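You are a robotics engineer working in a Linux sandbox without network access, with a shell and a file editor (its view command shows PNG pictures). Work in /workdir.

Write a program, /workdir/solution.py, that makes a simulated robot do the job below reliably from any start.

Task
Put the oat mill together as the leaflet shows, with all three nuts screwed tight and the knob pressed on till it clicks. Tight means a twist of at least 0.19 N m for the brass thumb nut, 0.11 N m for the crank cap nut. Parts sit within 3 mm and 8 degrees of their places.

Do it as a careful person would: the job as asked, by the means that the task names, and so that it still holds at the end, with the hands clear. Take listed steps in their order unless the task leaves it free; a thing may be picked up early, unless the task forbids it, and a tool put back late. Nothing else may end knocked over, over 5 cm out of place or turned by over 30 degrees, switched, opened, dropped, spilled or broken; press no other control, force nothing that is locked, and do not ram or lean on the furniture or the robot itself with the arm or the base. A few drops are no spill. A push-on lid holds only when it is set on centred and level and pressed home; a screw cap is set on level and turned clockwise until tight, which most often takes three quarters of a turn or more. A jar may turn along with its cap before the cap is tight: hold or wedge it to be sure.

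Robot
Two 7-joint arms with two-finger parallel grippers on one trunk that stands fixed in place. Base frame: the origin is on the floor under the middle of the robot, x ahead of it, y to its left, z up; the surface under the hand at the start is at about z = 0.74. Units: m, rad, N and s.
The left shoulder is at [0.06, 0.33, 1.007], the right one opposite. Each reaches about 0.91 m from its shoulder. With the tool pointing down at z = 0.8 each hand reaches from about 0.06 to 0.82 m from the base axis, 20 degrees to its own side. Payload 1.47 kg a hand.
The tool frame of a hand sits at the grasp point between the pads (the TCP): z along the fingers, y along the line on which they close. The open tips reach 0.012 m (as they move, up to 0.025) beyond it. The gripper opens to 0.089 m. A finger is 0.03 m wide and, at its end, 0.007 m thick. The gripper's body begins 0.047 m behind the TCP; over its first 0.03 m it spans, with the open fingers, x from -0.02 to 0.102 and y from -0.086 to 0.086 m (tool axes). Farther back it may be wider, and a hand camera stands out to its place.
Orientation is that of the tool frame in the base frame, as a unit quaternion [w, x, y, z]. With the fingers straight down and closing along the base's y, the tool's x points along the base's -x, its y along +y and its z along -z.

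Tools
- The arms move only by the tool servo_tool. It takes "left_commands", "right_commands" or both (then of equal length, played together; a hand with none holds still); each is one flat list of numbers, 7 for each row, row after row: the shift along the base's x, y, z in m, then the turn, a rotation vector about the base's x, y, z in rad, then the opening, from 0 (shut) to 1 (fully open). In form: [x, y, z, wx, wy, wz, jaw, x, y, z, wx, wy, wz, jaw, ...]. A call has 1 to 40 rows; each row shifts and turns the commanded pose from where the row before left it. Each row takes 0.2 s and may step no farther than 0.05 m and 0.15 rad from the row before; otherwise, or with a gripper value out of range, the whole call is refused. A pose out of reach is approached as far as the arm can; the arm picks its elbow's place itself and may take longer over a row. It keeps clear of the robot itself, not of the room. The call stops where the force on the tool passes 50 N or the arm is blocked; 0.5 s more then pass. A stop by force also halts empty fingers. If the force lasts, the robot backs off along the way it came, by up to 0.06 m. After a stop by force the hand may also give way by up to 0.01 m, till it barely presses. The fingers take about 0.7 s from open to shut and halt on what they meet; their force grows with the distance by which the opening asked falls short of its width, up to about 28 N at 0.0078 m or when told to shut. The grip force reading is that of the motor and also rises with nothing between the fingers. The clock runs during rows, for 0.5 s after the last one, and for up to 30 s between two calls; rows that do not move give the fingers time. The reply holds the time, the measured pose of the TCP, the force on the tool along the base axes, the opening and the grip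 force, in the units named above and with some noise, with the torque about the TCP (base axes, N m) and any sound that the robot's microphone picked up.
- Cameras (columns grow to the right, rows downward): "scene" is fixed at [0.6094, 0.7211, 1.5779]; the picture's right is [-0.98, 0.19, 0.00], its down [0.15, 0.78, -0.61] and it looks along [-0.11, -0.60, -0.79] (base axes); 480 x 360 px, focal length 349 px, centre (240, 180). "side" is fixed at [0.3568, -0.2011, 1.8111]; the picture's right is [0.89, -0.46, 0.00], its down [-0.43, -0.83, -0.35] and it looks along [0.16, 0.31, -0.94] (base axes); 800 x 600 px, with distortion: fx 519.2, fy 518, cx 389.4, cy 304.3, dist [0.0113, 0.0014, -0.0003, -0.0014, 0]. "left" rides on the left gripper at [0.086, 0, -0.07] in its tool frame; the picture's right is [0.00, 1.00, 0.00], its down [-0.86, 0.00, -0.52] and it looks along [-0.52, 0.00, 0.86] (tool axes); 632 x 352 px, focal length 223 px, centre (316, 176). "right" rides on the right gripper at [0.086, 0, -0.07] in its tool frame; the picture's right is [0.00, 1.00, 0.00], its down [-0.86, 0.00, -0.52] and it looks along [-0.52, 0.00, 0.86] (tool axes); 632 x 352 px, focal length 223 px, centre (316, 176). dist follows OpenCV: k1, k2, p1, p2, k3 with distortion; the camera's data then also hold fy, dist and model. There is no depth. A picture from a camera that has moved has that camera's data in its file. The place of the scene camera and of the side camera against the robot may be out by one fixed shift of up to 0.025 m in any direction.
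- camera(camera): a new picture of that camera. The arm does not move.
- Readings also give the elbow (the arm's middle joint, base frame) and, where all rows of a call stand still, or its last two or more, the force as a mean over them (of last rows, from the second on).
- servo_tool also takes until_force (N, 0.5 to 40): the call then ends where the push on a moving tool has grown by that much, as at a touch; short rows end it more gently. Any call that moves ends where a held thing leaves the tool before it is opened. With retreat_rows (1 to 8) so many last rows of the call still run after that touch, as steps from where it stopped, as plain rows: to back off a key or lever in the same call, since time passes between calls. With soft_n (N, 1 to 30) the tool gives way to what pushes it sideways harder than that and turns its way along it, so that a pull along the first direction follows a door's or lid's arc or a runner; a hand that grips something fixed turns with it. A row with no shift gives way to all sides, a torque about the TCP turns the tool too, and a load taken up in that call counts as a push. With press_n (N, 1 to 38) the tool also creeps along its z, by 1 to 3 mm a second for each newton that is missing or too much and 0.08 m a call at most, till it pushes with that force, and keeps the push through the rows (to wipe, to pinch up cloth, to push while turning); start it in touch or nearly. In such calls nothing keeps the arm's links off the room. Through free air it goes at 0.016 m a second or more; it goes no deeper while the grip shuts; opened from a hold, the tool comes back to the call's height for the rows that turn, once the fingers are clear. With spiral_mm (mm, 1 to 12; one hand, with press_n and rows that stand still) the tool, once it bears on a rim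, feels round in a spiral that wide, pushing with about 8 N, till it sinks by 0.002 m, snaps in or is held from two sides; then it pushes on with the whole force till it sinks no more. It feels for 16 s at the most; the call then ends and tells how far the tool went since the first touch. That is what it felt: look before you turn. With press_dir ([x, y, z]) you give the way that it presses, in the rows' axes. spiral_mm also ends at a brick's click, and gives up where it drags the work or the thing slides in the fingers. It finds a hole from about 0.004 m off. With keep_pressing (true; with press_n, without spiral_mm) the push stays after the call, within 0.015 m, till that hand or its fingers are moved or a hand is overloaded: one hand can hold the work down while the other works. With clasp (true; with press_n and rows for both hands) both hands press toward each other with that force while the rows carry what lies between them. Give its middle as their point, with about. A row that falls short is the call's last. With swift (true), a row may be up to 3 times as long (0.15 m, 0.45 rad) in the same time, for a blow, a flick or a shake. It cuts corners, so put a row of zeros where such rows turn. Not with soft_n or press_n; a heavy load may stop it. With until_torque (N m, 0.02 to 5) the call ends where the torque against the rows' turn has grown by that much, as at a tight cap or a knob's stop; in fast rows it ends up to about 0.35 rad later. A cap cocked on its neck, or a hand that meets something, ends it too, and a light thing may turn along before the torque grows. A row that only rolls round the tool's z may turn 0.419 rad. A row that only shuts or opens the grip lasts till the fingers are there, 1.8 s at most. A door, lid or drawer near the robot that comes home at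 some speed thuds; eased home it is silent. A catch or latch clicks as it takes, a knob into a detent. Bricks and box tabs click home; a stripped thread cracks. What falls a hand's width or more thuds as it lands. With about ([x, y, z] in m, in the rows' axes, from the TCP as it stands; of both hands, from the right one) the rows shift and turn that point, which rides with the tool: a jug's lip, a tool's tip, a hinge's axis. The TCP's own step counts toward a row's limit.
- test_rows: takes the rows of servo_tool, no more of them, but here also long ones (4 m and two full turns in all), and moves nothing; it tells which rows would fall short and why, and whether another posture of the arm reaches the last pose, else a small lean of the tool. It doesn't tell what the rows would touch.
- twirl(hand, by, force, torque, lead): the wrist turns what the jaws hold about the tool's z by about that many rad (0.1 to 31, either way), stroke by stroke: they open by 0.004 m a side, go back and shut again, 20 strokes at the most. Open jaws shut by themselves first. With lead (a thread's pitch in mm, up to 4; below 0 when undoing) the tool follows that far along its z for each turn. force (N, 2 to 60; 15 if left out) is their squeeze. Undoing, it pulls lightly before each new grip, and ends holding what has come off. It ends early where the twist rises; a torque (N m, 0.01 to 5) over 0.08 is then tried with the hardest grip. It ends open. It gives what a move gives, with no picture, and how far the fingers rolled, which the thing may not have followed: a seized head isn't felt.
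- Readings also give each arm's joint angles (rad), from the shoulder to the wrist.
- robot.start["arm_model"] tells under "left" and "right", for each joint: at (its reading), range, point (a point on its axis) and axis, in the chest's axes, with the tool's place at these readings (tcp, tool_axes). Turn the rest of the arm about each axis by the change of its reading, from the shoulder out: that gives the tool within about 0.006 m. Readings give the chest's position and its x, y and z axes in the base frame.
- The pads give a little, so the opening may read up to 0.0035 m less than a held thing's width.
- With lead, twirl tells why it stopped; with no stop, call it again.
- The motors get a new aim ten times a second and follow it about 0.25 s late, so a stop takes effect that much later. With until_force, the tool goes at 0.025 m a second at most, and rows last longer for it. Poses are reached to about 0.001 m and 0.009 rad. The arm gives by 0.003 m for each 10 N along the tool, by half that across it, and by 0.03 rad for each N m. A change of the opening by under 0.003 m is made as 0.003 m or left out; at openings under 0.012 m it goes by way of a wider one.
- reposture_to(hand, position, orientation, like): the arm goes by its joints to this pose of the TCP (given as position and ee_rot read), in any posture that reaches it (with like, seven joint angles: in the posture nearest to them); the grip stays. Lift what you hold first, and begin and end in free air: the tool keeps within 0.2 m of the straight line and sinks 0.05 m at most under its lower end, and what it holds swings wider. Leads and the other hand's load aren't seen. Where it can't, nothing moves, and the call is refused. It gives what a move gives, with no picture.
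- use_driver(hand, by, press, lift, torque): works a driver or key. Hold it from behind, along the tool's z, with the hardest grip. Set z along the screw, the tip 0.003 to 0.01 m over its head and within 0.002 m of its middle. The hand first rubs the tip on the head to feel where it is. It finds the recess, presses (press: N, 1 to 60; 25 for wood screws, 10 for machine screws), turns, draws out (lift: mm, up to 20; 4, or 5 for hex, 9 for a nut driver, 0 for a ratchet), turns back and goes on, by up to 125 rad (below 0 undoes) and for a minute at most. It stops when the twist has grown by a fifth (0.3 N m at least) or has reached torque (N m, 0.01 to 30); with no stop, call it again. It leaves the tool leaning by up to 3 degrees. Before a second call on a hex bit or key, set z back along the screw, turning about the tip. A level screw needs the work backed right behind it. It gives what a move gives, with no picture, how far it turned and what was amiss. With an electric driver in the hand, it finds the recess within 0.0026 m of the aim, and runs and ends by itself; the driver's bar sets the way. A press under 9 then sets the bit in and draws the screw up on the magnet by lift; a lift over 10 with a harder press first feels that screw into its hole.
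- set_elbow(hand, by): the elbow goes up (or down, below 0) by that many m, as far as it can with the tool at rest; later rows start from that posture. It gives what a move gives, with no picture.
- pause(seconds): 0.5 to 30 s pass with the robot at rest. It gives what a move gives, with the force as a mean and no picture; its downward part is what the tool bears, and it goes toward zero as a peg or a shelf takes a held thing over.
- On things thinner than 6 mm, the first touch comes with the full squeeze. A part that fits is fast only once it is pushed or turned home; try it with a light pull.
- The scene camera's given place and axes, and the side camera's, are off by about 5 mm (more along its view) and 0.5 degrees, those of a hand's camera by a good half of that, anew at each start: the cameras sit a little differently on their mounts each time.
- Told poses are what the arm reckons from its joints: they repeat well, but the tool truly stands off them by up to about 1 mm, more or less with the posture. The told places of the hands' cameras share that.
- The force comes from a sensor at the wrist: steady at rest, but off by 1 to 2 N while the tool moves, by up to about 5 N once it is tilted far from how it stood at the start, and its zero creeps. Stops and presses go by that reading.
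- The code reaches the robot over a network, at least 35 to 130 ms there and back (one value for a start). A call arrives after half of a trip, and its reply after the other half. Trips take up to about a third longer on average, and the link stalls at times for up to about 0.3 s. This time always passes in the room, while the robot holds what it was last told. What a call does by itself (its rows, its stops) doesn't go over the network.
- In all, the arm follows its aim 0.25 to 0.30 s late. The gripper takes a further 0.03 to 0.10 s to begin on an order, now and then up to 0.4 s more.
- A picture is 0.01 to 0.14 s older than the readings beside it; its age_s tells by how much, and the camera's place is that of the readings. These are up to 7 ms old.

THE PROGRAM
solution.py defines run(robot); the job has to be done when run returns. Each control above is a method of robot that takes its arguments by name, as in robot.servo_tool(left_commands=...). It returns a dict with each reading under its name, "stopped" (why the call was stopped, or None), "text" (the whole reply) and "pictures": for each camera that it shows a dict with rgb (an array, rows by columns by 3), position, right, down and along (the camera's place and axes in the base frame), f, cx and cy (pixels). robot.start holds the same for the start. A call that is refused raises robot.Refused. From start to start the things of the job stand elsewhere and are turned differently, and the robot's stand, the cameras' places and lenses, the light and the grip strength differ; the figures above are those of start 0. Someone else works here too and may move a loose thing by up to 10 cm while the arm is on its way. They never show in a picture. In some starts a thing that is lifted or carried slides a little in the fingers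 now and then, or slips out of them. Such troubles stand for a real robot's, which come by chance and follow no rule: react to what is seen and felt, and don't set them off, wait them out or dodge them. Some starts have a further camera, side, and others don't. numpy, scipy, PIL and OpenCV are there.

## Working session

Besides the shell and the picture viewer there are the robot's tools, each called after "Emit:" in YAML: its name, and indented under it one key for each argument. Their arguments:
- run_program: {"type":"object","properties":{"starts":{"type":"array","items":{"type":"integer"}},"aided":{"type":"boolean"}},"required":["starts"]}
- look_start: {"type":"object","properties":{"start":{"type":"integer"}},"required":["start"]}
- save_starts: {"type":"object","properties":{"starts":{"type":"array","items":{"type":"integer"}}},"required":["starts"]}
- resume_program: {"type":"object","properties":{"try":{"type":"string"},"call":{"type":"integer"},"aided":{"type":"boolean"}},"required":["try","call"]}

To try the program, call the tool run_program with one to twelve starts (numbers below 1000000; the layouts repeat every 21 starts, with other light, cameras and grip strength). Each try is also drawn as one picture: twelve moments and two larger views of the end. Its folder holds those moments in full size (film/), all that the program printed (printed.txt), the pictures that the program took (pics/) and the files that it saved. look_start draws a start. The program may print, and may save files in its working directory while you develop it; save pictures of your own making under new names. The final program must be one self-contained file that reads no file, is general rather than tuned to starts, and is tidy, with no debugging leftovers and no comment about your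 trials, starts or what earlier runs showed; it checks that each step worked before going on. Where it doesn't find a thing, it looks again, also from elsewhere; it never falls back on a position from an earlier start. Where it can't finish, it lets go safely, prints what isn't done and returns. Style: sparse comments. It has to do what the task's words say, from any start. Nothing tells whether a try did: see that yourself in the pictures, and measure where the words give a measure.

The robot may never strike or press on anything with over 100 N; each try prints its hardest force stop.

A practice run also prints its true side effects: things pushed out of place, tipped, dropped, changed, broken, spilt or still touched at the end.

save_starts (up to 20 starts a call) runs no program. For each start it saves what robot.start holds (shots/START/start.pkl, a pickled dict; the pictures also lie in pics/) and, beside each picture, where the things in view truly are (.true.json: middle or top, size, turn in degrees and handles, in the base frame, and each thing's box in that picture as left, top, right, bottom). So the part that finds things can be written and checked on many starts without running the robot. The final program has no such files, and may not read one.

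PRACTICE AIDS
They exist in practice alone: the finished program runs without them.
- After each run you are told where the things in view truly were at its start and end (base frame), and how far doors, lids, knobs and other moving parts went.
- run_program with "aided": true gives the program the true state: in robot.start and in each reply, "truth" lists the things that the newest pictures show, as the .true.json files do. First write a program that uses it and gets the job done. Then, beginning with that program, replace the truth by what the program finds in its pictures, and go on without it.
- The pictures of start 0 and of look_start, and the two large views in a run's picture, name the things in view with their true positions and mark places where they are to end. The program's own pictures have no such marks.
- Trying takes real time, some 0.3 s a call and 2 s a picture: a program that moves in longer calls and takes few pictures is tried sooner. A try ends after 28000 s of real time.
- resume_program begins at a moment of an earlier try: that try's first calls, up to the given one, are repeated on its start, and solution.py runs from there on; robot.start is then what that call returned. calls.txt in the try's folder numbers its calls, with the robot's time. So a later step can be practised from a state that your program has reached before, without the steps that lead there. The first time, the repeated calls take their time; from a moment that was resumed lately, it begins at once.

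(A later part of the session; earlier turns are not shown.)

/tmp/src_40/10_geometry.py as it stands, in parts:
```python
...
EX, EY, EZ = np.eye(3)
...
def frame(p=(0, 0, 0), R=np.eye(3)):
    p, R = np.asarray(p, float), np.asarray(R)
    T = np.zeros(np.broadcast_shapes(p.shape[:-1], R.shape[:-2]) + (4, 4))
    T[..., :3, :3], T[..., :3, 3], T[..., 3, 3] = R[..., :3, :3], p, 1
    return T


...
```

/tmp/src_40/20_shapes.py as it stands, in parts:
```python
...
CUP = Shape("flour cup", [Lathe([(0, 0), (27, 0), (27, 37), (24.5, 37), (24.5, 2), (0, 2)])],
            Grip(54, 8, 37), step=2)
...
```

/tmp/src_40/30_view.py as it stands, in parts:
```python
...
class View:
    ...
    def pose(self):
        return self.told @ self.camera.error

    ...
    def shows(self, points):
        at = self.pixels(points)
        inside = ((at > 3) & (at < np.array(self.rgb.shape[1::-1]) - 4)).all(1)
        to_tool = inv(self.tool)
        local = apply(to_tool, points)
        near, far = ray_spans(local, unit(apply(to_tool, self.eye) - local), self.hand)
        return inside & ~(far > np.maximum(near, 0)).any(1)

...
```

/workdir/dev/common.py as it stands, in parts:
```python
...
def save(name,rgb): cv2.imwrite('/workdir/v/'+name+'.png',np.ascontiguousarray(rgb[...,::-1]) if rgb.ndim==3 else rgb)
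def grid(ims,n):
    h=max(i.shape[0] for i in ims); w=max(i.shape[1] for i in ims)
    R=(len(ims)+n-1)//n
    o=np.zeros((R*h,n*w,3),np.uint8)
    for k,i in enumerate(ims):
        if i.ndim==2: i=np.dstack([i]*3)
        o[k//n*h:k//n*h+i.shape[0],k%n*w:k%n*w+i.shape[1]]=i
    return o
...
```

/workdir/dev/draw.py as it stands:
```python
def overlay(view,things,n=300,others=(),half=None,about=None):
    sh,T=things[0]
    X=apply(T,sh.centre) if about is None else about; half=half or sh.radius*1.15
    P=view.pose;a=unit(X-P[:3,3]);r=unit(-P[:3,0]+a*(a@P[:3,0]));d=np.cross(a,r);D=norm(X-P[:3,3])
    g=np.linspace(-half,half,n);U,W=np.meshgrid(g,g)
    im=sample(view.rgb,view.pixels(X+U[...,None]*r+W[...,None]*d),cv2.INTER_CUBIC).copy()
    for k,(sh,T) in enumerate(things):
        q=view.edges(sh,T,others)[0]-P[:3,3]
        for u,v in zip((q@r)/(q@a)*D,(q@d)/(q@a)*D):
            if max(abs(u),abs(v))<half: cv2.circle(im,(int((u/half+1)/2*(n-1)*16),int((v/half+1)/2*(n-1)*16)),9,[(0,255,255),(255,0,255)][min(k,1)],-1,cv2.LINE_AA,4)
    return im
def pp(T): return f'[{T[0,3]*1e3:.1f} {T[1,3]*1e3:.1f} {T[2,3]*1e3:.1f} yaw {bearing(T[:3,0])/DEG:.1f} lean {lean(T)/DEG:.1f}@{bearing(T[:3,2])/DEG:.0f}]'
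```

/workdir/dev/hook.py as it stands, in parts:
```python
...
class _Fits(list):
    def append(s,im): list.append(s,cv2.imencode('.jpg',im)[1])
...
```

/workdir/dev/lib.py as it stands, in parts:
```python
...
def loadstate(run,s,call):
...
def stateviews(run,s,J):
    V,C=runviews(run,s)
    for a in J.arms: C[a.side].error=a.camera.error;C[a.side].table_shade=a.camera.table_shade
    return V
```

View /workdir/v/a.png

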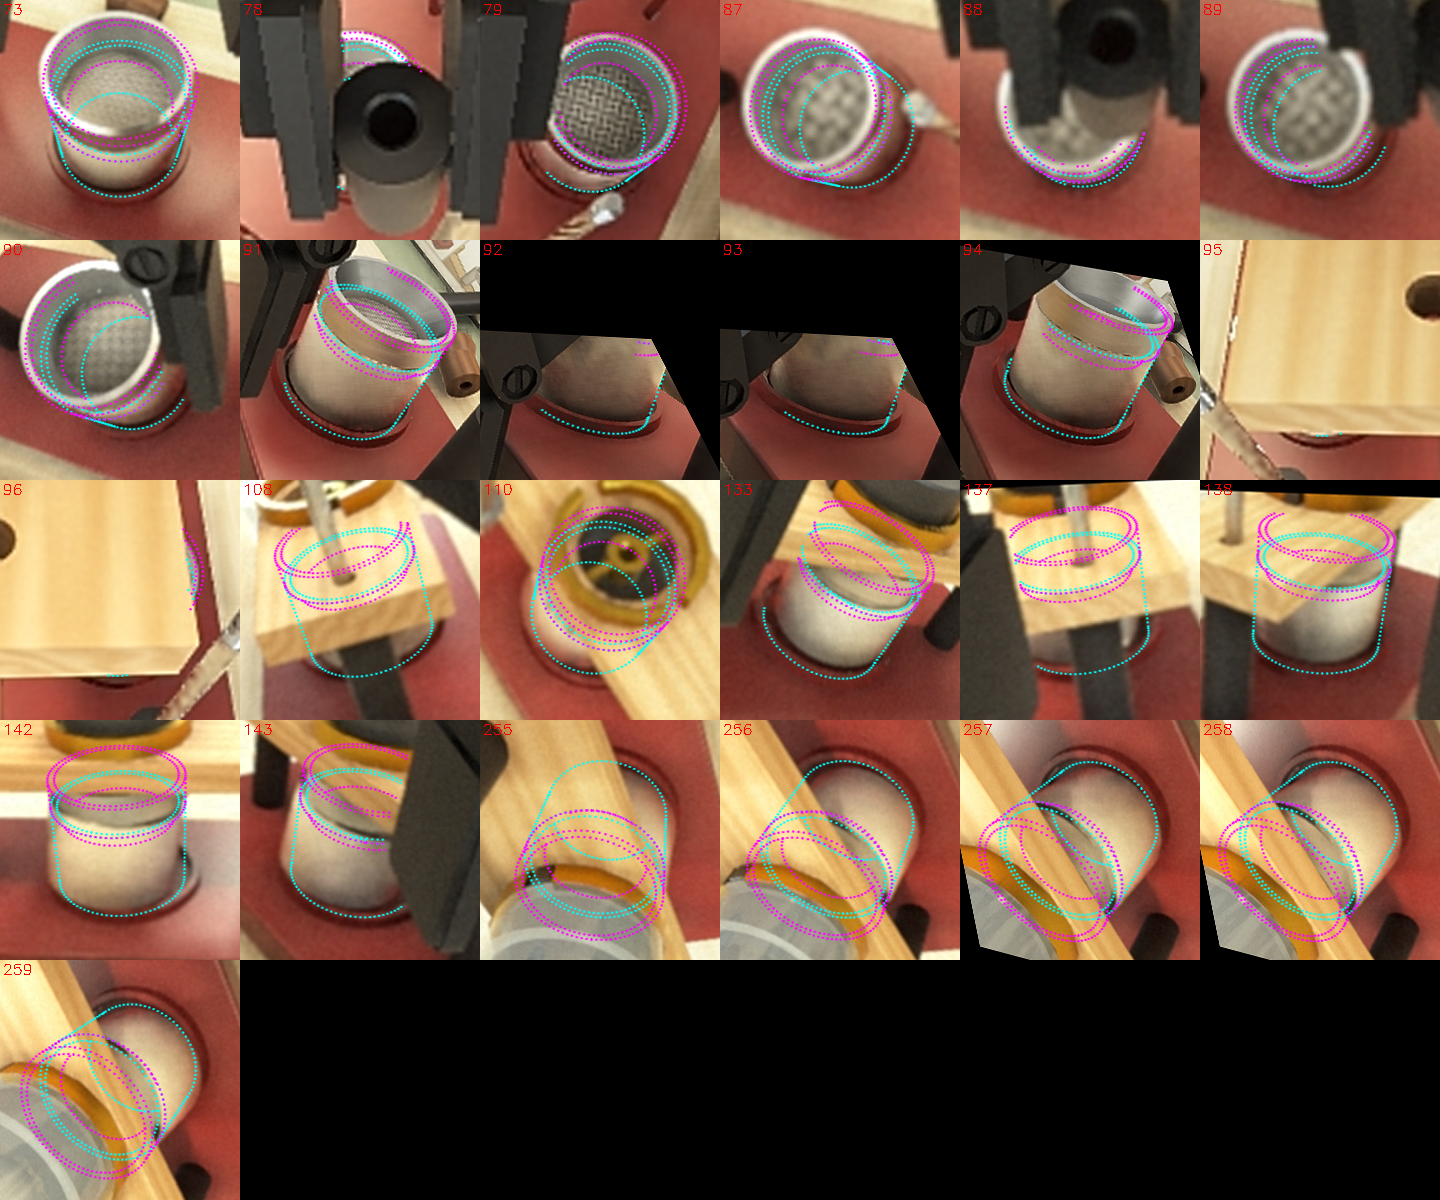

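```bash
cd /workdir; f=runs/040_start153/log.txt; a=$(grep -n "^STEP 4" $f | head -1 | cut -d: -f1); b=$(grep -n "^STEP 9" $f | head -1 | cut -d: -f1); sed -n "$a,${b}p" $f | awk '/^STEP/{n=0} {n++; if(n<27) print}' | grep -v -E "^  (load|here|fit|sunk)" | cut -c1-150; cd dev; cat > q17.py <<'E'
from lib import *
J=loadstate(40,153,355);V=stateviews(40,153,J);b=J.bench
P=np.array([.483,.041,.785]);ims=[]
for n in range(94,136):
    v=V[n]
    if v.shows(P[None]+[[0,0,-.02],[0,0,.02],[.03,0,0],[-.03,0,0]]).any() and not 95<=n<=104:
        im=overlay(v,[(CUP,b.base.pose@frame(.020*EZ))],240,b.fitted[2:],half=.05);cv2.putText(im,str(v.n),(2,14),0,.5,(255,0,0),1);ims.append(im)
save('a',grid(ims,6))
E
python q17.py
```

```text
STEP 4 burr deck call 309
PLAN burr deck [376.1 40.9 749.2 yaw 90.1 lean 0.0@-43] cost 3.9 right pitch 0 w 56+16  cpu 237
  #310 582s r servo 3 [0. 0. 0.]  -> [ 360.  -289.8 1087.3] F [-0.4  0.2  0.6] w72.0  
  #311 583s l servo 4 [  0.   0. 100.]  -> [496.  -21.1 956.3] F [-0.3 -0.6 -0.8] w27.2  
  #312 587s l repos  -> [ 359.9  370.  1086.4] F [ 0.  -0.9 -0.2] w27.2  
  #313 590s r repos  -> [376.2  13.  956.6] F [ 0.  -0.3  0.2] w72.0  
  #314 592s r servo 6 [   0.    0. -125.]  -> [376.1  12.8 831.5] F [-0.5  0.   0.4] w72.0  
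  #316 593s r servo 1 [ -0.1   0.4 -20. ]  -> [375.9  12.8 811.6] F [-0.4 -0.1  0.4] w72.0  
  #317 596s r servo 11 [  0.   0. -40.] {'until_force': 6} -> [376.1  13.5 771.6] F [-0.4  0.   0.4] w72.0 M [ 0.   -0.06  0.  ]  
  #319 598s r servo 3 [0. 0. 0.]  -> [376.1  13.4 771.9] F [-0.5  0.1  0.6] w56.0  
  #321 600s r servo 7 [ 0.  0. 30.]  -> [375.6  13.  801.9] F [ 0.3  0.5 -0.7] w56.0  
  #323 603s r servo 7 [  0.   0. 175.]  -> [376.3  13.3 977.2] F [-0.4  0.1 -0.4] w56.0  
  #324 603s r servo 1 [0.  0.  7.6]  -> [375.7  13.  984.5] F [-0.1  0.6 -0.9] w56.0  
  #325 608s r repos  -> [434.4  68.6 984.4] F [-0.1  0.3 -1. ] w56.0  
  #326 609s r servo 2 [  0.   0. -25.]  -> [434.3  69.  959.2] F [-0.2  0.3 -0.9] w56.0  
  #328 611s r servo 5 [100.    0.3  -0. ]  -> [534.2  69.6 958.9] F [-0.5  0.  -0.6] w56.0  
  #330 612s r servo 3 [-50.8  -1.8  -8. ]  -> [483.3  67.8 951.4] F [ 0.   0.6 -0.3] w56.0  
  #331 614s r servo 3 [0. 0. 0.]  -> [483.5  67.9 951.3] F [-0.1  0.5 -0.5] w56.0  
STEP 5 axle call 355
PLAN axle [533.5 -124.2 749.3 yaw -144.9 lean 0.2@-155] cost 0.4 left pitch 0 w 8+16  cpu 241
  #356 648s l servo 3 [0. 0. 0.]  -> [ 360.   369.9 1086.4] F [-0.5 -0.6 -0.4] w24.4  
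  #357 648s r servo 1 [ 0.  0. 25.]  -> [482.6  66.1 901.4] F [-0.3  0.5  0.3] w65.6  
  #358 651s r repos  -> [ 359.9 -289.6 1087.1] F [-0.1 -0.2  0.3] w65.6  
  #359 653s l repos  -> [ 532.5 -125.5  900.8] F [-0.7 -0.4 -0.9] w24.4  
  #361 654s l servo 1 [  1.4   2.1 -20. ]  -> [ 534.6 -122.7  881.7] F [-0.4 -0.4 -0.3] w24.4  
  #362 657s l servo 12 [  0.1   0.1 -40. ] {'until_force': 6} -> [ 534.8 -122.   841.5] F [-0.5 -0.7 -0.4] w24.0 M [ 0.1  -0.08  0.03]  
  #364 659s l servo 3 [0. 0. 0.]  -> [ 534.6 -122.   841.6] F [-1.  -0.4 -0.2] w8.0  
  #366 661s l servo 7 [ 0.  0. 30.]  -> [ 534.3 -122.4  871.7] F [-0.3 -0.4 -1.1] w8.0  
  #368 665s l servo 14 [-50.7  48.3 275. ]  -> [ 483.4  -74.1 1145.4] F [-0.4 -0.6 -0.9] w8.0  
  #369 669s l repos  -> [439.3  64.1 974.5] F [-0.5 -0.6 -0.9] w8.0  
  #370 670s l servo 2 [  0.   0. -25.]  -> [438.1  63.7 949.5] F [-0.5 -0.3 -0.8] w8.0  
  #372 672s l servo 5 [ 86.8 -49.7   0.1]  -> [525.3  14.7 949.1] F [-0.6 -0.5 -0.7] w8.0  
  #374 673s l servo 1 [ 0.  0. 17.]  -> [525.2  13.8 967.1] F [-0.5 -0.5 -0.5] w8.0  
  #375 674s l servo 3 [-43.1  25.8 -25. ]  -> [482.6  40.3 941.1] F [-0.6 -0.6 -0.8] w8.0  
  #376 676s l servo 3 [0. 0. 0.]  -> [482.7  40.3 941. ] F [-0.6 -0.6 -0.8] w8.0  
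STEP 6 cone burr call 453
PLAN cone burr [347.3 -268.9 749.2 yaw 175.7 lean 0.0@-118] cost 2.2 right pitch 25 w 18+16  cpu 244
  #454 780s r servo 3 [0. 0. 0.]  -> [ 360.1 -289.7 1087.2] F [-0.2  0.4  0.2] w33.6  
  #455 781s l servo 2 [ 0.  0. 50.]  -> [481.9  38.2 995.7] F [-0.1  0.2 -0.5] w16.8  
  #456 785s l repos  -> [ 359.9  370.2 1086.7] F [-0.5 -0.4 -0.5] w16.8  
  #457 788s r repos  -> [ 362.2 -236.1  841.2] F [-0.6  0.2  0.5] w33.6  
  #459 789s r servo 1 [ -3.5  -8.1 -18.1]  -> [ 358.4 -244.3  823.6] F [-0.2 -0.5  0.7] w33.6  
  #460 792s r servo 11 [ -6.9 -15.4 -36.3] {'until_force': 6} -> [ 351.2 -259.6  787.5] F [-0.5  0.5  0.5] w33.6 M [-0.05 -0.06  0.07]  
  #462 794s r servo 3 [0. 0. 0.]  -> [ 351.1 -259.5  787.5] F [-0.4  0.5  0.7] w18.0  
  #464 796s r servo 7 [ 0.  0. 30.]  -> [ 351.4 -259.5  817.5] F [-0.6  0.4  0.2] w18.0  
  #466 797s r servo 1 [ 0.  0. 25.]  -> [ 351.8 -259.1  842.7] F [-0.2 -0.1  0.1] w18.0  
  #467 803s r repos  -> [435.3  24.7 996.5] F [-0.2  0.4  0.2] w18.0  
  #469 804s r servo 5 [99.2 12.7  0. ]  -> [534.   37.4 996.2] F [-0.1 -0.3  0.1] w18.0  
  #471 806s r servo 1 [ 0.  0. 17.]  -> [ 533.8   37.6 1013.6] F [-0.6  0.6  0.4] w18.0  
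  #472 807s r servo 4 [-49.   -6.7 -25. ]  -> [485.5  31.1 988.9] F [-0.1  0.4  0.6] w18.0  
  #473 808s r servo 3 [0. 0. 0.]  -> [485.6  31.2 988.7] F [-0.1  0.2  0.5] w18.0  
STEP 7 ring burr call 482
PLAN ring burr [741.1 355.2 740.2 yaw -178.1 lean 0.0@-153] cost 6.4 left pitch 60 w 43+16  cpu 248
  #483 830s l servo 3 [0. 0. 0.]  -> [ 360.1  370.2 1086.9] F [-0.8 -0.4 -0.4] w59.2  
  #484 831s r servo 3 [ 0.  0. 75.]  -> [485.4  30.3 984.5] F [0.2 0.2 0.2] w26.8  
  #485 834s r repos  -> [ 360.1 -289.8 1087.6] F [-0.1  0.2  0.6] w26.8  
  #486 837s l repos  -> [726.6 417.7 805.6] F [-0.8 -0.4 -0.4] w59.2  
  #488 838s l servo 1 [  3.6 -17.6 -10. ]  -> [729.8 400.1 794.9] F [-0.8 -0.8 -1. ] w59.2  
  #489 841s l servo 12 [  7.8 -33.8 -20. ] {'until_force': 6} -> [737.8 365.7 775.8] F [-1.  -0.3 -0.6] w59.2 M [-0.06 -0.09  0.16]  
  #491 843s l servo 3 [0. 0. 0.]  -> [737.8 366.  775.9] F [-1.  -0.4 -0.6] w42.8  
  #493 845s l servo 7 [ 0.  0. 30.]  -> [737.9 366.  806.1] F [-0.8 -0.6 -1.7] w42.8  
  #495 848s l servo 10 [  0.   0. 250.]  -> [ 737.8  366.3 1054.6] F [-0.7 -0.6 -2.1] w42.8  
  #496 853s l repos  -> [577.6 209.1 994.3] F [-0.7 -0.6 -1.7] w42.8  
  #497 856s l repos  -> [ 462.9   87.  1019.5] F [-0.7 -0.3 -1.9] w42.8  
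  #498 856s l servo 2 [  0.   0. -25.]  -> [463.5  87.5 993.8] F [-0.6 -0.5 -1.6] w42.8  
  #500 858s l servo 2 [ 0.  0. 50.]  -> [ 462.9   87.9 1043.7] F [-0.6 -0.5 -1.6] w42.8  
  #501 859s l servo 5 [ 19.  -98.2 -50. ]  -> [482.1 -11.1 993.5] F [-0.6 -0.4 -1.6] w42.8  
  #503 861s l servo 2 [ 0.  0. 42.]  -> [ 482.3   -9.8 1035.8] F [-0.7 -0.5 -1.5] w42.8  
  #504 863s l servo 5 [ -8.8  49.7 -50. ]  -> [473.4  39.4 985.8] F [-0.6 -0.6 -1.6] w42.8  
  #505 864s l servo 3 [0. 0. 0.]  -> [473.3  39.2 986. ] F [-0.6 -0.7 -1.6] w42.8  
STEP 8 hopper call 519
PLAN hopper [450.1 178.6 749.2 yaw 180.0 lean 0.0@84] cost 1.5 left pitch 25 w 57+16  cpu 253
  #520 890s l servo 3 [0. 0. 0.]  -> [471.8  39.8 902.5] F [-0.6 -0.5 -0.9] w73.2  
  #521 891s l servo 4 [ 0.   0.  94.9]  -> [472.   40.2 997.4] F [-0.6 -0.6 -0.8] w73.2  
  #522 892s l servo 1 [ 0.  0. 25.]  -> [ 471.6   40.2 1022.6] F [-0.6 -0.5 -0.6] w73.2  
  #523 895s l repos  -> [485.6 196.6 961.4] F [-0.6 -0.7 -0.6] w73.2  
  #524 899s l repos  -> [ 471.7  204.8 1022.3] F [-0.6 -0.9 -0.8] w73.2  
  #525 901s l servo 8 [   0.    0. -175.]  -> [471.6 204.5 847.4] F [-0.9 -0.7 -0.8] w73.2  
  GONE hopper pick [132] 0.01 0.5 fit48
  #527 902s l servo 3 [0. 0. 0.]  -> [471.8 204.7 847.5] F [-0.8 -0.6 -0.8] w88.8  
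  #528 904s l servo 5 [  0.   0. 125.]  -> [472.8 205.  972.5] F [-0.5 -0.4 -0.7] w88.8  
  #529 905s l servo 1 [ 0.   0.  12.8]  -> [472.3 204.8 985.2] F [-0.6 -0.6 -1.1] w88.8  
  #530 908s l repos  -> [410.3 172.5 960.2] F [-0.6 -0.8 -0.7] w88.8  
  #531 910s l servo 5 [   0.    0. -100.]  -> [410.2 173.  859.8] F [-0.5 -0.6 -0.7] w88.8  
  #533 912s l servo 4 [  0.   0. 100.]  -> [410.4 172.5 961.2] F [-0.5 -1.  -0.5] w88.8  
  #534 914s l repos  -> [435.1 140.9 960.3] F [-0.4 -0.8 -0.6] w88.8  
  #535 915s l servo 2 [  0.   0. -25.]  -> [435.4 141.4 935.5] F [-0.6 -0.9 -0.7] w88.8  
  #537 916s l servo 2 [ 0.  0. 30.]  -> [435.6 141.4 965.2] F [-0.8 -0.7 -0.8] w88.8  
  #538 918s l repos  -> [475.9 147.8 940.4] F [-0.8 -0.6 -0.6] w88.8  
  #539 919s l servo 3 [  0.   0. -50.]  -> [475.1 147.6 890.1] F [-0.8 -0.6 -0.6] w88.8  
  #541 920s l servo 3 [ 0.  0. 75.]  -> [474.7 147.6 965. ] F [-0.4 -0.9 -0.7] w88.8  
  #542 922s l repos  -> [489.8 185.1 930.5] F [-0.6 -0.7 -0.8] w88.8  
  #543 924s l servo 2 [  0.   0. -25.]  -> [489.2 184.4 904.6] F [-0.2 -0.9 -0.6] w88.8  
  #545 925s l servo 2 [ 0.  0. 30.]  -> [489.3 184.1 935.4] F [-0.9 -1.2 -0.3] w88.8  
  #546 927s l repos  -> [464.3 216.7 859.7] F [-0.5 -0.8 -0.7] w88.8  
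  #548 929s l repos  -> [424.5 209.8 859.7] F [-0.6 -0.7 -0.6] w88.8  
STEP 8 hopper call 574
PLAN hopper [494.5 217.9 749.2 yaw -180.0 lean 0.0@95] cost 1.5 left pitch 25 w 57+16  cpu 271
  #575 979s l servo 3 [0. 0. 0.]  -> [552.2  96.5 920.2] F [-0.3 -0.7 -0.8] w72.8  
  #576 980s l servo 2 [ 0.   0.  47.2]  -> [552.4  96.1 966.9] F [-0.2 -0.6 -0.9] w72.8  
  #577 983s l repos  -> [468.3 195.7 942.5] F [-0.1 -0.7 -0.8] w72.8  
  #578 984s l servo 3 [  0.   0. -50.]  -> [467.8 196.2 892.2] F [-0.3 -0.7 -0.7] w72.8  
  #580 986s l servo 3 [  6.5   5.5 -63.1]  -> [474.4 201.4 829.5] F [-0.2 -0.7 -0.6] w72.8  
  #581 988s l servo 11 [ 13.   10.9 -36.3] {'until_force': 6} -> [487.9 212.2 793.2] F [-0.4 -0.6 -0.7] w72.8 M [ 0.1  -0.08  0.03]  
  #583 990s l servo 3 [0. 0. 0.]  -> [487.7 212.2 793.4] F [-0.5 -0.7 -0.6] w54.8  
  #585 993s l servo 7 [ 0.  0. 30.]  -> [487.4 212.  823.8] F [-0.3 -0.8 -0.9] w54.8  
  #587 996s l servo 10 [  0.   0. 250.]  -> [ 487.8  212.3 1074. ] F [-0.2 -0.7 -0.8] w54.8  
  #588 999s l repos  -> [ 437.8   60.3 1052.7] F [-0.4 -0.9 -0.9] w54.8  
  #589 1000s l servo 3 [  0.   0. -50.]  -> [ 438.3   60.8 1001.8] F [-0.2 -0.6 -0.8] w54.8  
  #591 1001s l servo 1 [ 0.  0. 25.]  -> [ 438.4   61.1 1026.6] F [-0.2 -0.7 -1.3] w54.8  
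  #592 1003s l servo 5 [ 86.7 -49.8 -25. ]  -> [ 525.1   10.8 1001.5] F [-0.4 -0.6 -0.9] w54.8  
  #594 1005s l servo 2 [ 0.  0. 42.]  -> [ 525.3   10.9 1044.2] F [-0.1 -0.2 -1. ] w54.8  
  #595 1006s l servo 5 [-44.1  24.6 -50. ]  -> [480.8  35.  994. ] F [-0.5 -0.8 -0.8] w54.8  
  #596 1008s l servo 3 [0. 0. 0.]  -> [480.8  34.8 994.2] F [-0.3 -0.8 -0.8] w54.8  
STEP 9 spacer post call 607
```

View /workdir/v/a.png

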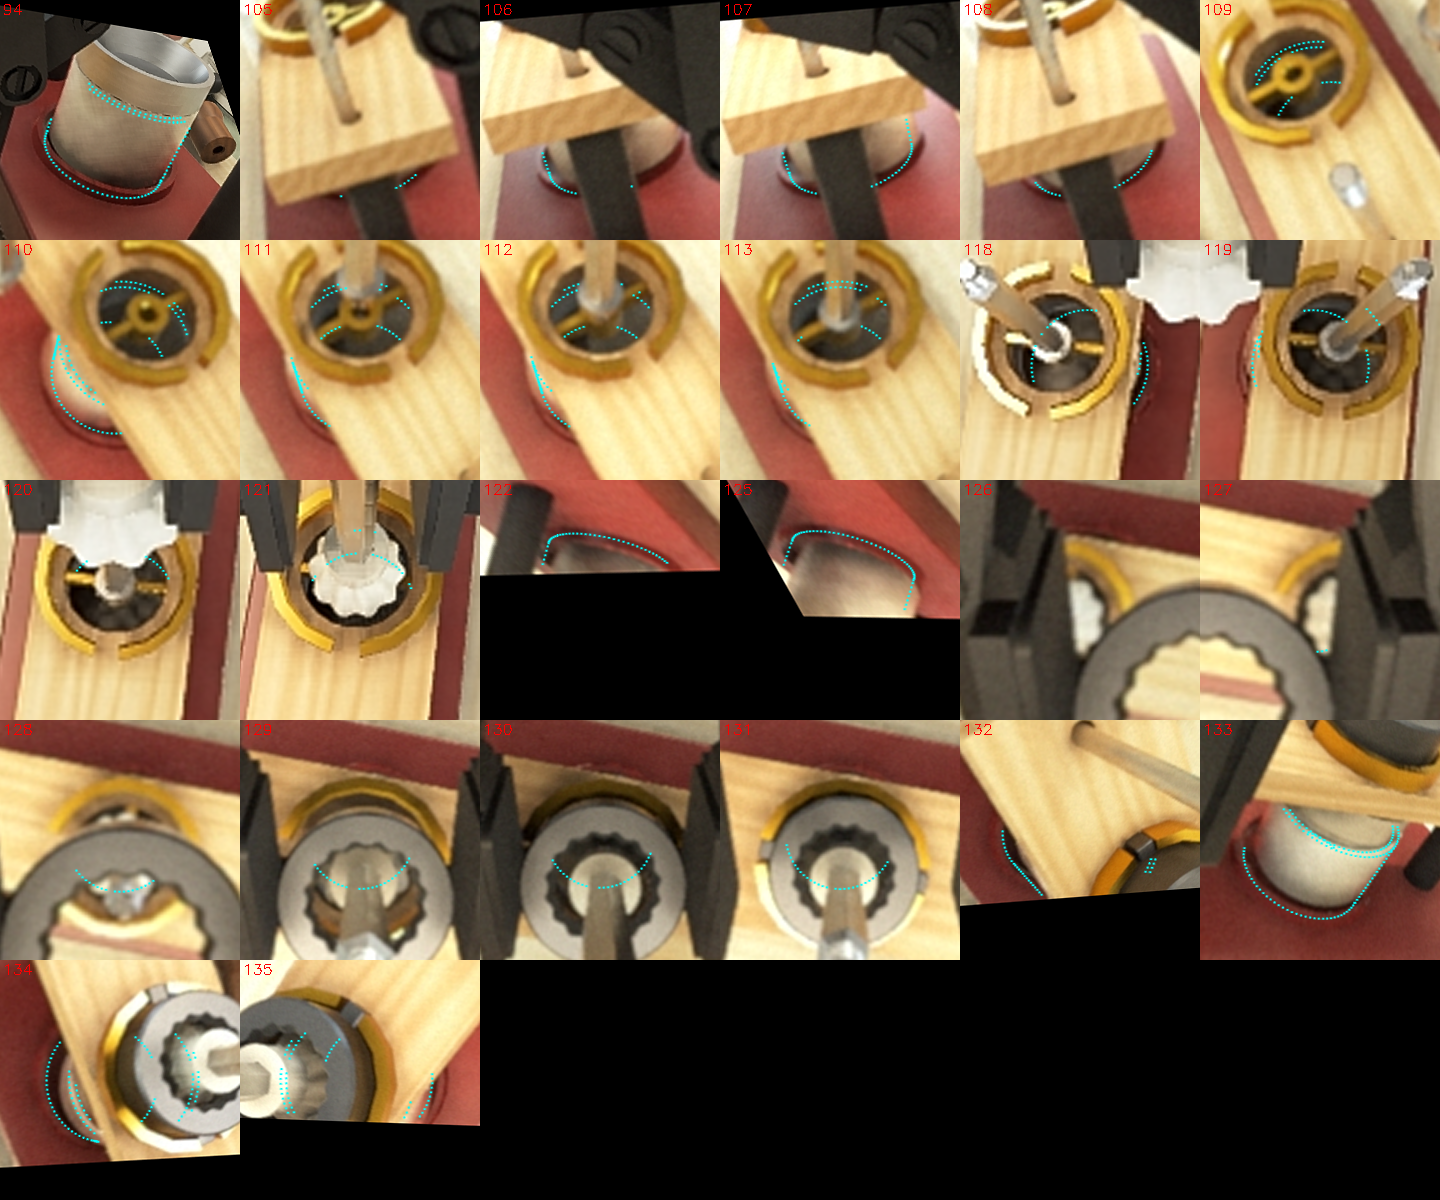

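```bash
cd /workdir; wc -l src/*; cat mk.sh; cat dev/q16.py; free -m
```

```text
   124 src/10_geometry.py
    60 src/15_hand.py
   221 src/20_shapes.py
   220 src/30_view.py
    67 src/35_calibrate.py
    56 src/40_kin.py
   156 src/41_arm.py
   185 src/50_bench.py
   263 src/60_find.py
   208 src/70_plan.py
   321 src/80_job.py
   475 src/90_mill.py
  2356 total
#!/bin/sh
# usage: mk.sh [dev files]  -> solution.py
cd /workdir; cat src/*.py > solution.py; for f in "$@"; do echo >> solution.py; cat dev/$f.py >> solution.py; done; python -m py_compile solution.py
from lib import *
J=loadstate(40,160,505);b=J.bench;V=stateviews(40,160,J)[152:178];P=np.array([.672,.381,.74])
print(b.extent.round(3).tolist(),pp(b.board.pose),[pp(c.pose) for c in b.leaflet],b.on_table(P),b.table)
print([(t.shape.name,np.int32(t.centre*1e3).tolist()) for t in b.loose])
S=Search(b,V);print(S.probe(P[None]+np.array([[0,0,.007],[0,0,.018],[0,0,.04]])))
u=S.unexplained(.003);ims=[]
for f,t,tr in S.layers: ims+=[np.uint8(np.dstack([f*255*tr,u*80,f*tr*255*likeness(POST,t)]).clip(0,255))]
save('a',np.vstack([cv2.resize(i,None,fx=2,fy=2) for i in ims]))
spots=S.spots[norm((S.spots-P)[...,:2])<.02]
r,t=S.match(POST,attitudes(POST)[0],spots);print(r,pp(t.pose))
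print([np.int32(s.mean(0)*1e3).tolist() for k,s in S.leads(POST)[:16]])
V,C=runviews(40,153);J=loadstate(40,153,355)
print([(v.n,v.side) for v in V if 132<v.n and norm(v.eye-[.483,.041,.79])<.4 and v.eye[2]<.95])
               total        used        free      shared  buff/cache   available
Mem:            3984         370        3264          13         594        3614
Swap:              0           0           0
```

```bash
cd /workdir; cat src/60_find*
```

```text
# Finding parts

CELL = 3 * MM

Look = collections.namedtuple("Look", "tints edges filled")
LOOKS = {DECK: Look((0.18, 0.01, -0.17), 0.49, 0.75),
         BRIDGE: Look((0.19, -0.01, -0.18), 0.58, 0.7),
         NUT: Look((0.27, -0.35, -0.75), 0.52, 1),
         KNOB: Look((0.36, -0.63, -0.18), 0.6, 0.95),
         RING: Look((0.11, -0.82, 0.04), 0.58, 0.95),
         CAP: Look((0.14, -0.88, 0.03), 0.75, 1),
         POST: Look((0.16, -1.01, -0.03), 0.68, 0.9),
         CUP: Look((0.12, -0.12, -0.04), 0.46, 0.55),
         SIEVE: Look((0.07, -0.31, 0.07), 0.44, 0.85),
         AXLE: Look((0.1, -0.05, 0.01), 0.35, 0.65),
         CRANK: Look((0.08, -0.16, 0.06), 0.36, 0.8),
         CONE: Look((0.07, 0.08, 0.06), 0.4, 0.55),
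         HOPPER: Look((0.05, 0.04, 0.04), 0.29, 0.3)}
ROUNDS = ((2, 0.9), (4, 0.9), (9, 0.85), (16, 0.7))
LAST_RESORTS = ((16, 0.6), (16, 0.5))
NUDGES = np.array(list(itertools.product((-2, 2), (-2, 2), (-3, 3)))) * MM

Sighting = collections.namedtuple("Sighting", "rating thing")


def by_rating(entry):
    return entry[0]


def clearness(shape, T, views, others=()):
    return agreement(shape, T, views, others) / LOOKS[shape].edges


def likeness(shape, tints):
    usual = np.array(LOOKS[shape].tints)
    return 1 / (1 + norm((tints - usual) / ([0.1, 0.3, 0.1] + 0.25 * abs(usual))) ** 4)


def scan(shape, turns, spots, views, ground=None):
    """For each turn of the shape, its best match with the pictures when its middle is at one of the spots."""
    middle = spots.mean(0)
    for R in turns:
        T = frame(middle, R) @ frame(-shape.centre)
        shifts = spots - middle
        if ground:
            low = apply(T, shape.hull)
            low = low[low[:, 2] < low[:, 2].min() + 0.01]
            shifts[:, 2] = (ground(low + shifts[:, None]) - low[:, 2]).max(1)
            lift = shifts[:, 2].mean() * EZ
            T, shifts = shifted(T, lift), shifts - lift
        total, count = np.zeros(len(spots)), 10
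        for view in views:
            points, _, normals, _ = view.edges(shape, T)
            if len(points):
                every = slice(None, None, 1 + len(points) // 70)
                grain = sample(view.soft_grain, view.pixels(points[every] + shifts[:, None]))
                weights = balanced(normals[every], np.ones(grain.shape[1]))
                total += grain.reshape(len(spots), -1) @ (weights[:, None] * doubled(normals[every])).ravel()
                count += weights.sum()
        yield total.max() / count, shifted(T, shifts[total.argmax()])


def oddness(bench, view):
    """How far each pixel's colour is from that of the bare board or table behind it, and where that can be told."""
    height, width = view.free.shape
    rays = np.float32(view.rays(np.mgrid[:width, :height].T.reshape(-1, 2))).reshape(height, width, 3)
    behind = view.eye + rays * ((bench.board.pose[2, 3] - view.eye[2]) / np.minimum(rays[..., 2:], -1e-3))
    known = bench.on_table(behind, -0.01) & (view.free > 0) & (rays[..., 2] < -0.4)
    level = known.copy()
    for card in bench.leaflet:
        at = view.pixels(card.skin)
        at = at[(abs(at) < 900).all(1)]
        if len(at):
            level &= cv2.fillConvexPoly(np.ones_like(view.free), cv2.convexHull(np.int32(at)), 0) > 0
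    tints = bench.tints(view) * np.float32([12, 3.5, 10])
    odd = np.ones((height, width), np.float32)
    known &= level | (tints[..., 1] < -0.7)
    for part in (level & bench.on_board(behind), level & ~bench.on_board(behind)):
        if part.sum() < 2000:
            known &= ~part
            continue
        bare = np.median(tints[part], axis=0)
        for tolerance in (1.5, 0.6):
            weight = np.float32(part * (np.exp(-(norm(tints - bare) / tolerance) ** 2) + 1e-3))[..., None]
            blend = cv2.blur(cv2.blur(np.dstack([tints * weight, weight]), (71, 71)), (71, 71))
            bare = blend[..., :3] / np.maximum(blend[..., 3:], 1e-9)
        odd[part] = norm(tints - bare)[part]
    return np.dstack([np.minimum(cv2.blur(odd, (3, 3)), 1), known * (0.1 * (1 - view.glare) if view.camera.dazzled else 1)])


@functools.lru_cache(None)
def attitudes(shape):
    """Turns in which the shape may rest: about upright, lying or upside down, and propped up."""
    step = min(0.35, (4 if shape is AXLE else 7) * MM / shape.radius)
    if shape.long:
        rolls, pitches = np.arange(-180, 180, 22.5) * DEG, (0, 14 * DEG) if shape is CRANK else (0,)
        angles = itertools.product(spread(0, shape.period, 0.7 * step), pitches, rolls)
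    else:
        tilts = np.array([0, 74, 92, 106]) * DEG if shape is AXLE else np.linspace(0, np.pi, 1 + 2 * round(np.pi / 2 / step))
        angles = [(yaw, tilt, 0) for tilt in tilts for yaw in spread(0, 2 * np.pi, step / (np.sin(tilt) + 1e-6))]
    turns = Rotation.from_euler("ZYX", list(angles)).as_matrix()
    turns = turns[lean(turns) < (91 if shape in REVERSIBLE else 181) * DEG]
    kinds = np.where(lean(turns) < 32 * DEG, 0, np.where(abs(wrap(lean(turns), np.pi / 2)) < 15 * DEG, 1, 2))
    return [turns[kinds == kind] for kind in np.unique(kinds)]


def best_views(views, point, count):
    """The nearest pictures of the point, from different sides."""
    views = [view for view in views if view.shows(point + 0.012 * np.r_[np.eye(3), -np.eye(3)]).all()]
    ways = np.array([view.eye - point for view in views]).reshape(-1, 3)
    costs, chosen = norm(ways) * [1 + view.camera.dazzled for view in views], []
    for _ in range(min(count, len(views))):
        k = costs.argmin()
        chosen.append(views[k])
        costs *= 1 + np.exp(-(norm(unit(ways) - unit(ways[k])) / 0.3) ** 2)
        costs[k] = np.inf
    return chosen


def aligned(shape, T, views, others=()):
    """The pose slid along a slender part and turned about a keyed one until its ends, lugs or flats match best."""
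    def best(options):
        return max(T @ options, key=lambda option: agreement(shape, option, views, others))

    if shape.long or shape is AXLE:
        T = best(frame(np.arange(-12, 13, 1.5)[:, None] * MM * (EX if shape.long else EZ)))
    if shape.period and not shape.long:
        T = best(spin(np.arange(0, shape.period, 4 * DEG)))
    return T


class Search:
    """Looks for parts where the pictures show something of their colour that no known thing explains."""

    def __init__(self, bench, views, focus=None):
        self.bench, self.views, self.focus = bench, views, focus
        self.odd = [packed(oddness(bench, view)) for view in views]
        self.tints = [packed(bench.tints(view)) for view in views]
        self.spots = lattice((0.15, -0.75), (1, 0.75), CELL)
        self.spots[..., 2] = bench.ground(self.spots)
        self.layers = [self.probe(self.spots + height * MM * EZ) for height in (7, 18)]
        self.tried = {}

    def probe(self, points):
        """How much the points stand out in all pictures that show them, their colour, and how far to trust that."""
        count = plainness = colour = 0
        for view, oddities, tints in zip(self.views, self.odd, self.tints):
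            at = view.pixels(points)
            odd, known = np.moveaxis(sample(oddities, at) + 1e-6, -1, 0)
            count += known
            plainness += known / (odd + 0.05)
            colour += sample(tints, at) * known[..., None]
        return count / plainness, colour / count[..., None], count / (count + 2)

    def unexplained(self, rim):
        mask = np.ones(self.spots.shape[:2], np.uint8)
        for thing in self.bench.things():
            if thing.shape is not PEG:
                cells = np.int32((thing.skin - self.spots[0, 0])[:, 1::-1] / CELL + 0.5)
                cv2.fillConvexPoly(mask, cv2.convexHull(np.ascontiguousarray(cells)), 0)
        return ndimage.distance_transform_edt(mask) * CELL > rim

    def strangers(self):
        """Points that cover the bulky things which are no part of the mill."""
        filled, _, trust = self.layers[1]
        bulky = ndimage.binary_opening((filled * trust > 0.65) & self.unexplained(0.02), iterations=11)
        return thin_out(np.concatenate([self.spots[bulky] + height * EZ for height in (0.015, 0.04)]), 0.01)

    def rate(self, shape, T, views, others):
        """About one where the pictures show the shape at this pose."""
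        filled, _, trust = self.probe(apply(T, shape.hull - MM * unit(shape.hull - shape.centre)))
        filled = np.percentile(filled[trust > 0.3], 20) if (trust > 0.3).any() else 0
        colour = likeness(shape, np.median(self.probe(apply(T, shape.bulk))[1], axis=0))
        return (clearness(shape, T, views, others) * self.bench.soundness(shape, T)
                * min(1, filled / LOOKS[shape].filled) * min(1, 0.45 + colour))

    def match(self, shape, turns, spots):
        middle = spots.mean(0) + 0.015 * EZ
        views = best_views(self.views, middle, 10)
        if len(views) < 2:
            return Sighting(0, None)
        others = self.bench.around(Thing(shape, frame(middle)), 0.08)
        guesses = []
        for _, T in sorted(scan(shape, turns, spots, views[:4], self.bench.ground), key=lambda entry: -entry[0]):
            if len(guesses) < 2 + len(turns) ** 0.35 and all(norm(apply(T - other, shape.hull)).max() > 9 * MM for other in guesses):
                guesses.append(T)
        fits = [refine(shape, T, views, leeway((6, 6, 2), 10), (3, 2, 1.5, 1), others) for T in guesses]
        T = max(fits, key=lambda T: self.rate(shape, T, views, others))
        ways = [T] if shape in REVERSIBLE else [T, reversed_pose(shape, T)]
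        fits = [refine(shape, aligned(shape, T, views, others), views, leeway(2, 5), (2, 1.5, 1), others) for T in ways]
        doubt = 0.3 if self.focus is None else 0.05
        T = max(fits, key=lambda T: support(shape, T, views, others) @ [1, -0.12]
                * self.bench.soundness(shape, T) * (1 - doubt * (lean(T) > 135 * DEG)))
        rating = self.rate(shape, T, views, others)
        for nudge in NUDGES:
            if 0.25 < rating < 0.95:
                other = shifted(turned(T, nudge[2] / shape.radius * EZ, apply(T, shape.centre)), nudge * [1, 1, 0])
                other = refine(shape, other, views, leeway((3, 3, 1), 5), (2, 1.5, 1), others)
                rating, T = max((rating, T), (self.rate(shape, other, views, others), other), key=by_rating)
        return Sighting(rating * (not self.bench.is_taken(Thing(shape, T))), Thing(shape, T))

    def leads(self, shape):
        """Kinds of attitude and spots at which to try the shape, the likeliest first."""
        promise = np.max([filled * trust * likeness(shape, tints) for filled, tints, trust in self.layers], axis=0)
        promise = cv2.GaussianBlur(promise * self.unexplained(3 * MM), (0, 0), 0.6 * shape.box[1, 1] / CELL)
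        if shape.long or shape is AXLE:
            offsets = lattice([-shape.radius] * 2, [shape.radius] * 2, CELL)
            bars = [np.float32((abs(offsets @ way) < CELL) & (norm(offsets) < shape.radius)) for way in heading(circle(20) / 2)]
            promise = np.max([cv2.filter2D(promise, -1, bar / bar.sum()) for bar in bars], axis=0)
        leads = [(0, 0, self.bench.fixtures[0].pose[None, :3, 3])] if shape is AXLE else []
        for rank in range(1, 15):
            peak = self.focus if rank == 1 and self.focus is not None else self.spots.reshape(-1, 3)[promise.argmax()]
            distance = norm((self.spots - peak)[..., :2])
            distance -= distance.min()
            promise[distance < 12 * MM + 0.5 * shape.radius] = 0
            leads += [(rank * (1, 1.5, 4.5)[kind], kind, self.spots[distance < (16 if kind else 12) * MM + 0.3 * shape.radius])
                      for kind in range(len(attitudes(shape)))]
        return [lead[1:] for lead in sorted(leads, key=lambda lead: lead[0])]

    def contest(self, shape):
        """Gives up a known part of like size if the shape suits the pictures of its place better."""
        loose = self.bench.loose
        for rival in [thing for thing in loose if thing.shape is not shape and 0.8 < thing.shape.radius / shape.radius < 1.25]:
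            loose.remove(rival)
            spots = self.spots[norm((self.spots - rival.centre)[..., :2]) < 9 * MM]
            rating, thing = max((self.match(shape, turns, spots) for turns in attitudes(shape)[:2]), key=by_rating)
            views = best_views(self.views, rival.centre, 10)
            if rating > 0.8 and agreement(shape, thing.pose, views) > agreement(rival.shape, rival.pose, views) + 0.05:
                self.tried[shape, rival] = Sighting(rating, thing)
                return
            loose.append(rival)

    def is_sure(self, sighting):
        """Anything but a plain, upright part has to be seen from near by."""
        near = self.focus is not None and norm((sighting.thing.centre - self.focus)[:2]) < 0.06
        return near or (sighting.rating > 0.85 and lean(sighting.thing.pose) < 20 * DEG)

    def accept(self, thing):
        self.bench.loose.append(Thing(thing.shape, self.bench.levelled(thing.shape, thing.pose)))
        for key, (rating, other) in self.tried.items():
            if rating and self.bench.is_taken(other):
                self.tried[key] = Sighting(0, None)

    def find(self, shapes, need=0):
        """Adds the shapes that it is sure of to the bench's loose things, and returns sightings of the rest."""
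        missing = sorted(shapes, key=list(LOOKS).index)
        for tries, least in ROUNDS + LAST_RESORTS[:need]:
            for shape in list(missing):
                for kind, spots in self.leads(shape)[:tries]:
                    key = shape, kind, spots.tobytes()
                    if key not in self.tried and not any(map(self.is_sure, self.sightings(shape, 0.9))):
                        self.tried[key] = self.match(shape, attitudes(shape)[kind], spots)
                for sighting in filter(self.is_sure, self.sightings(shape, least)[:None if need else missing.count(shape)]):
                    self.accept(sighting.thing)
                    missing.remove(shape)
                    break
        return [sighting for shape in set(missing) for sighting in self.sightings(shape, 0.4)]

    def sightings(self, shape, least):
        return sorted((entry for key, entry in self.tried.items() if key[0] is shape and entry.rating > least),
                      key=by_rating, reverse=True)
```

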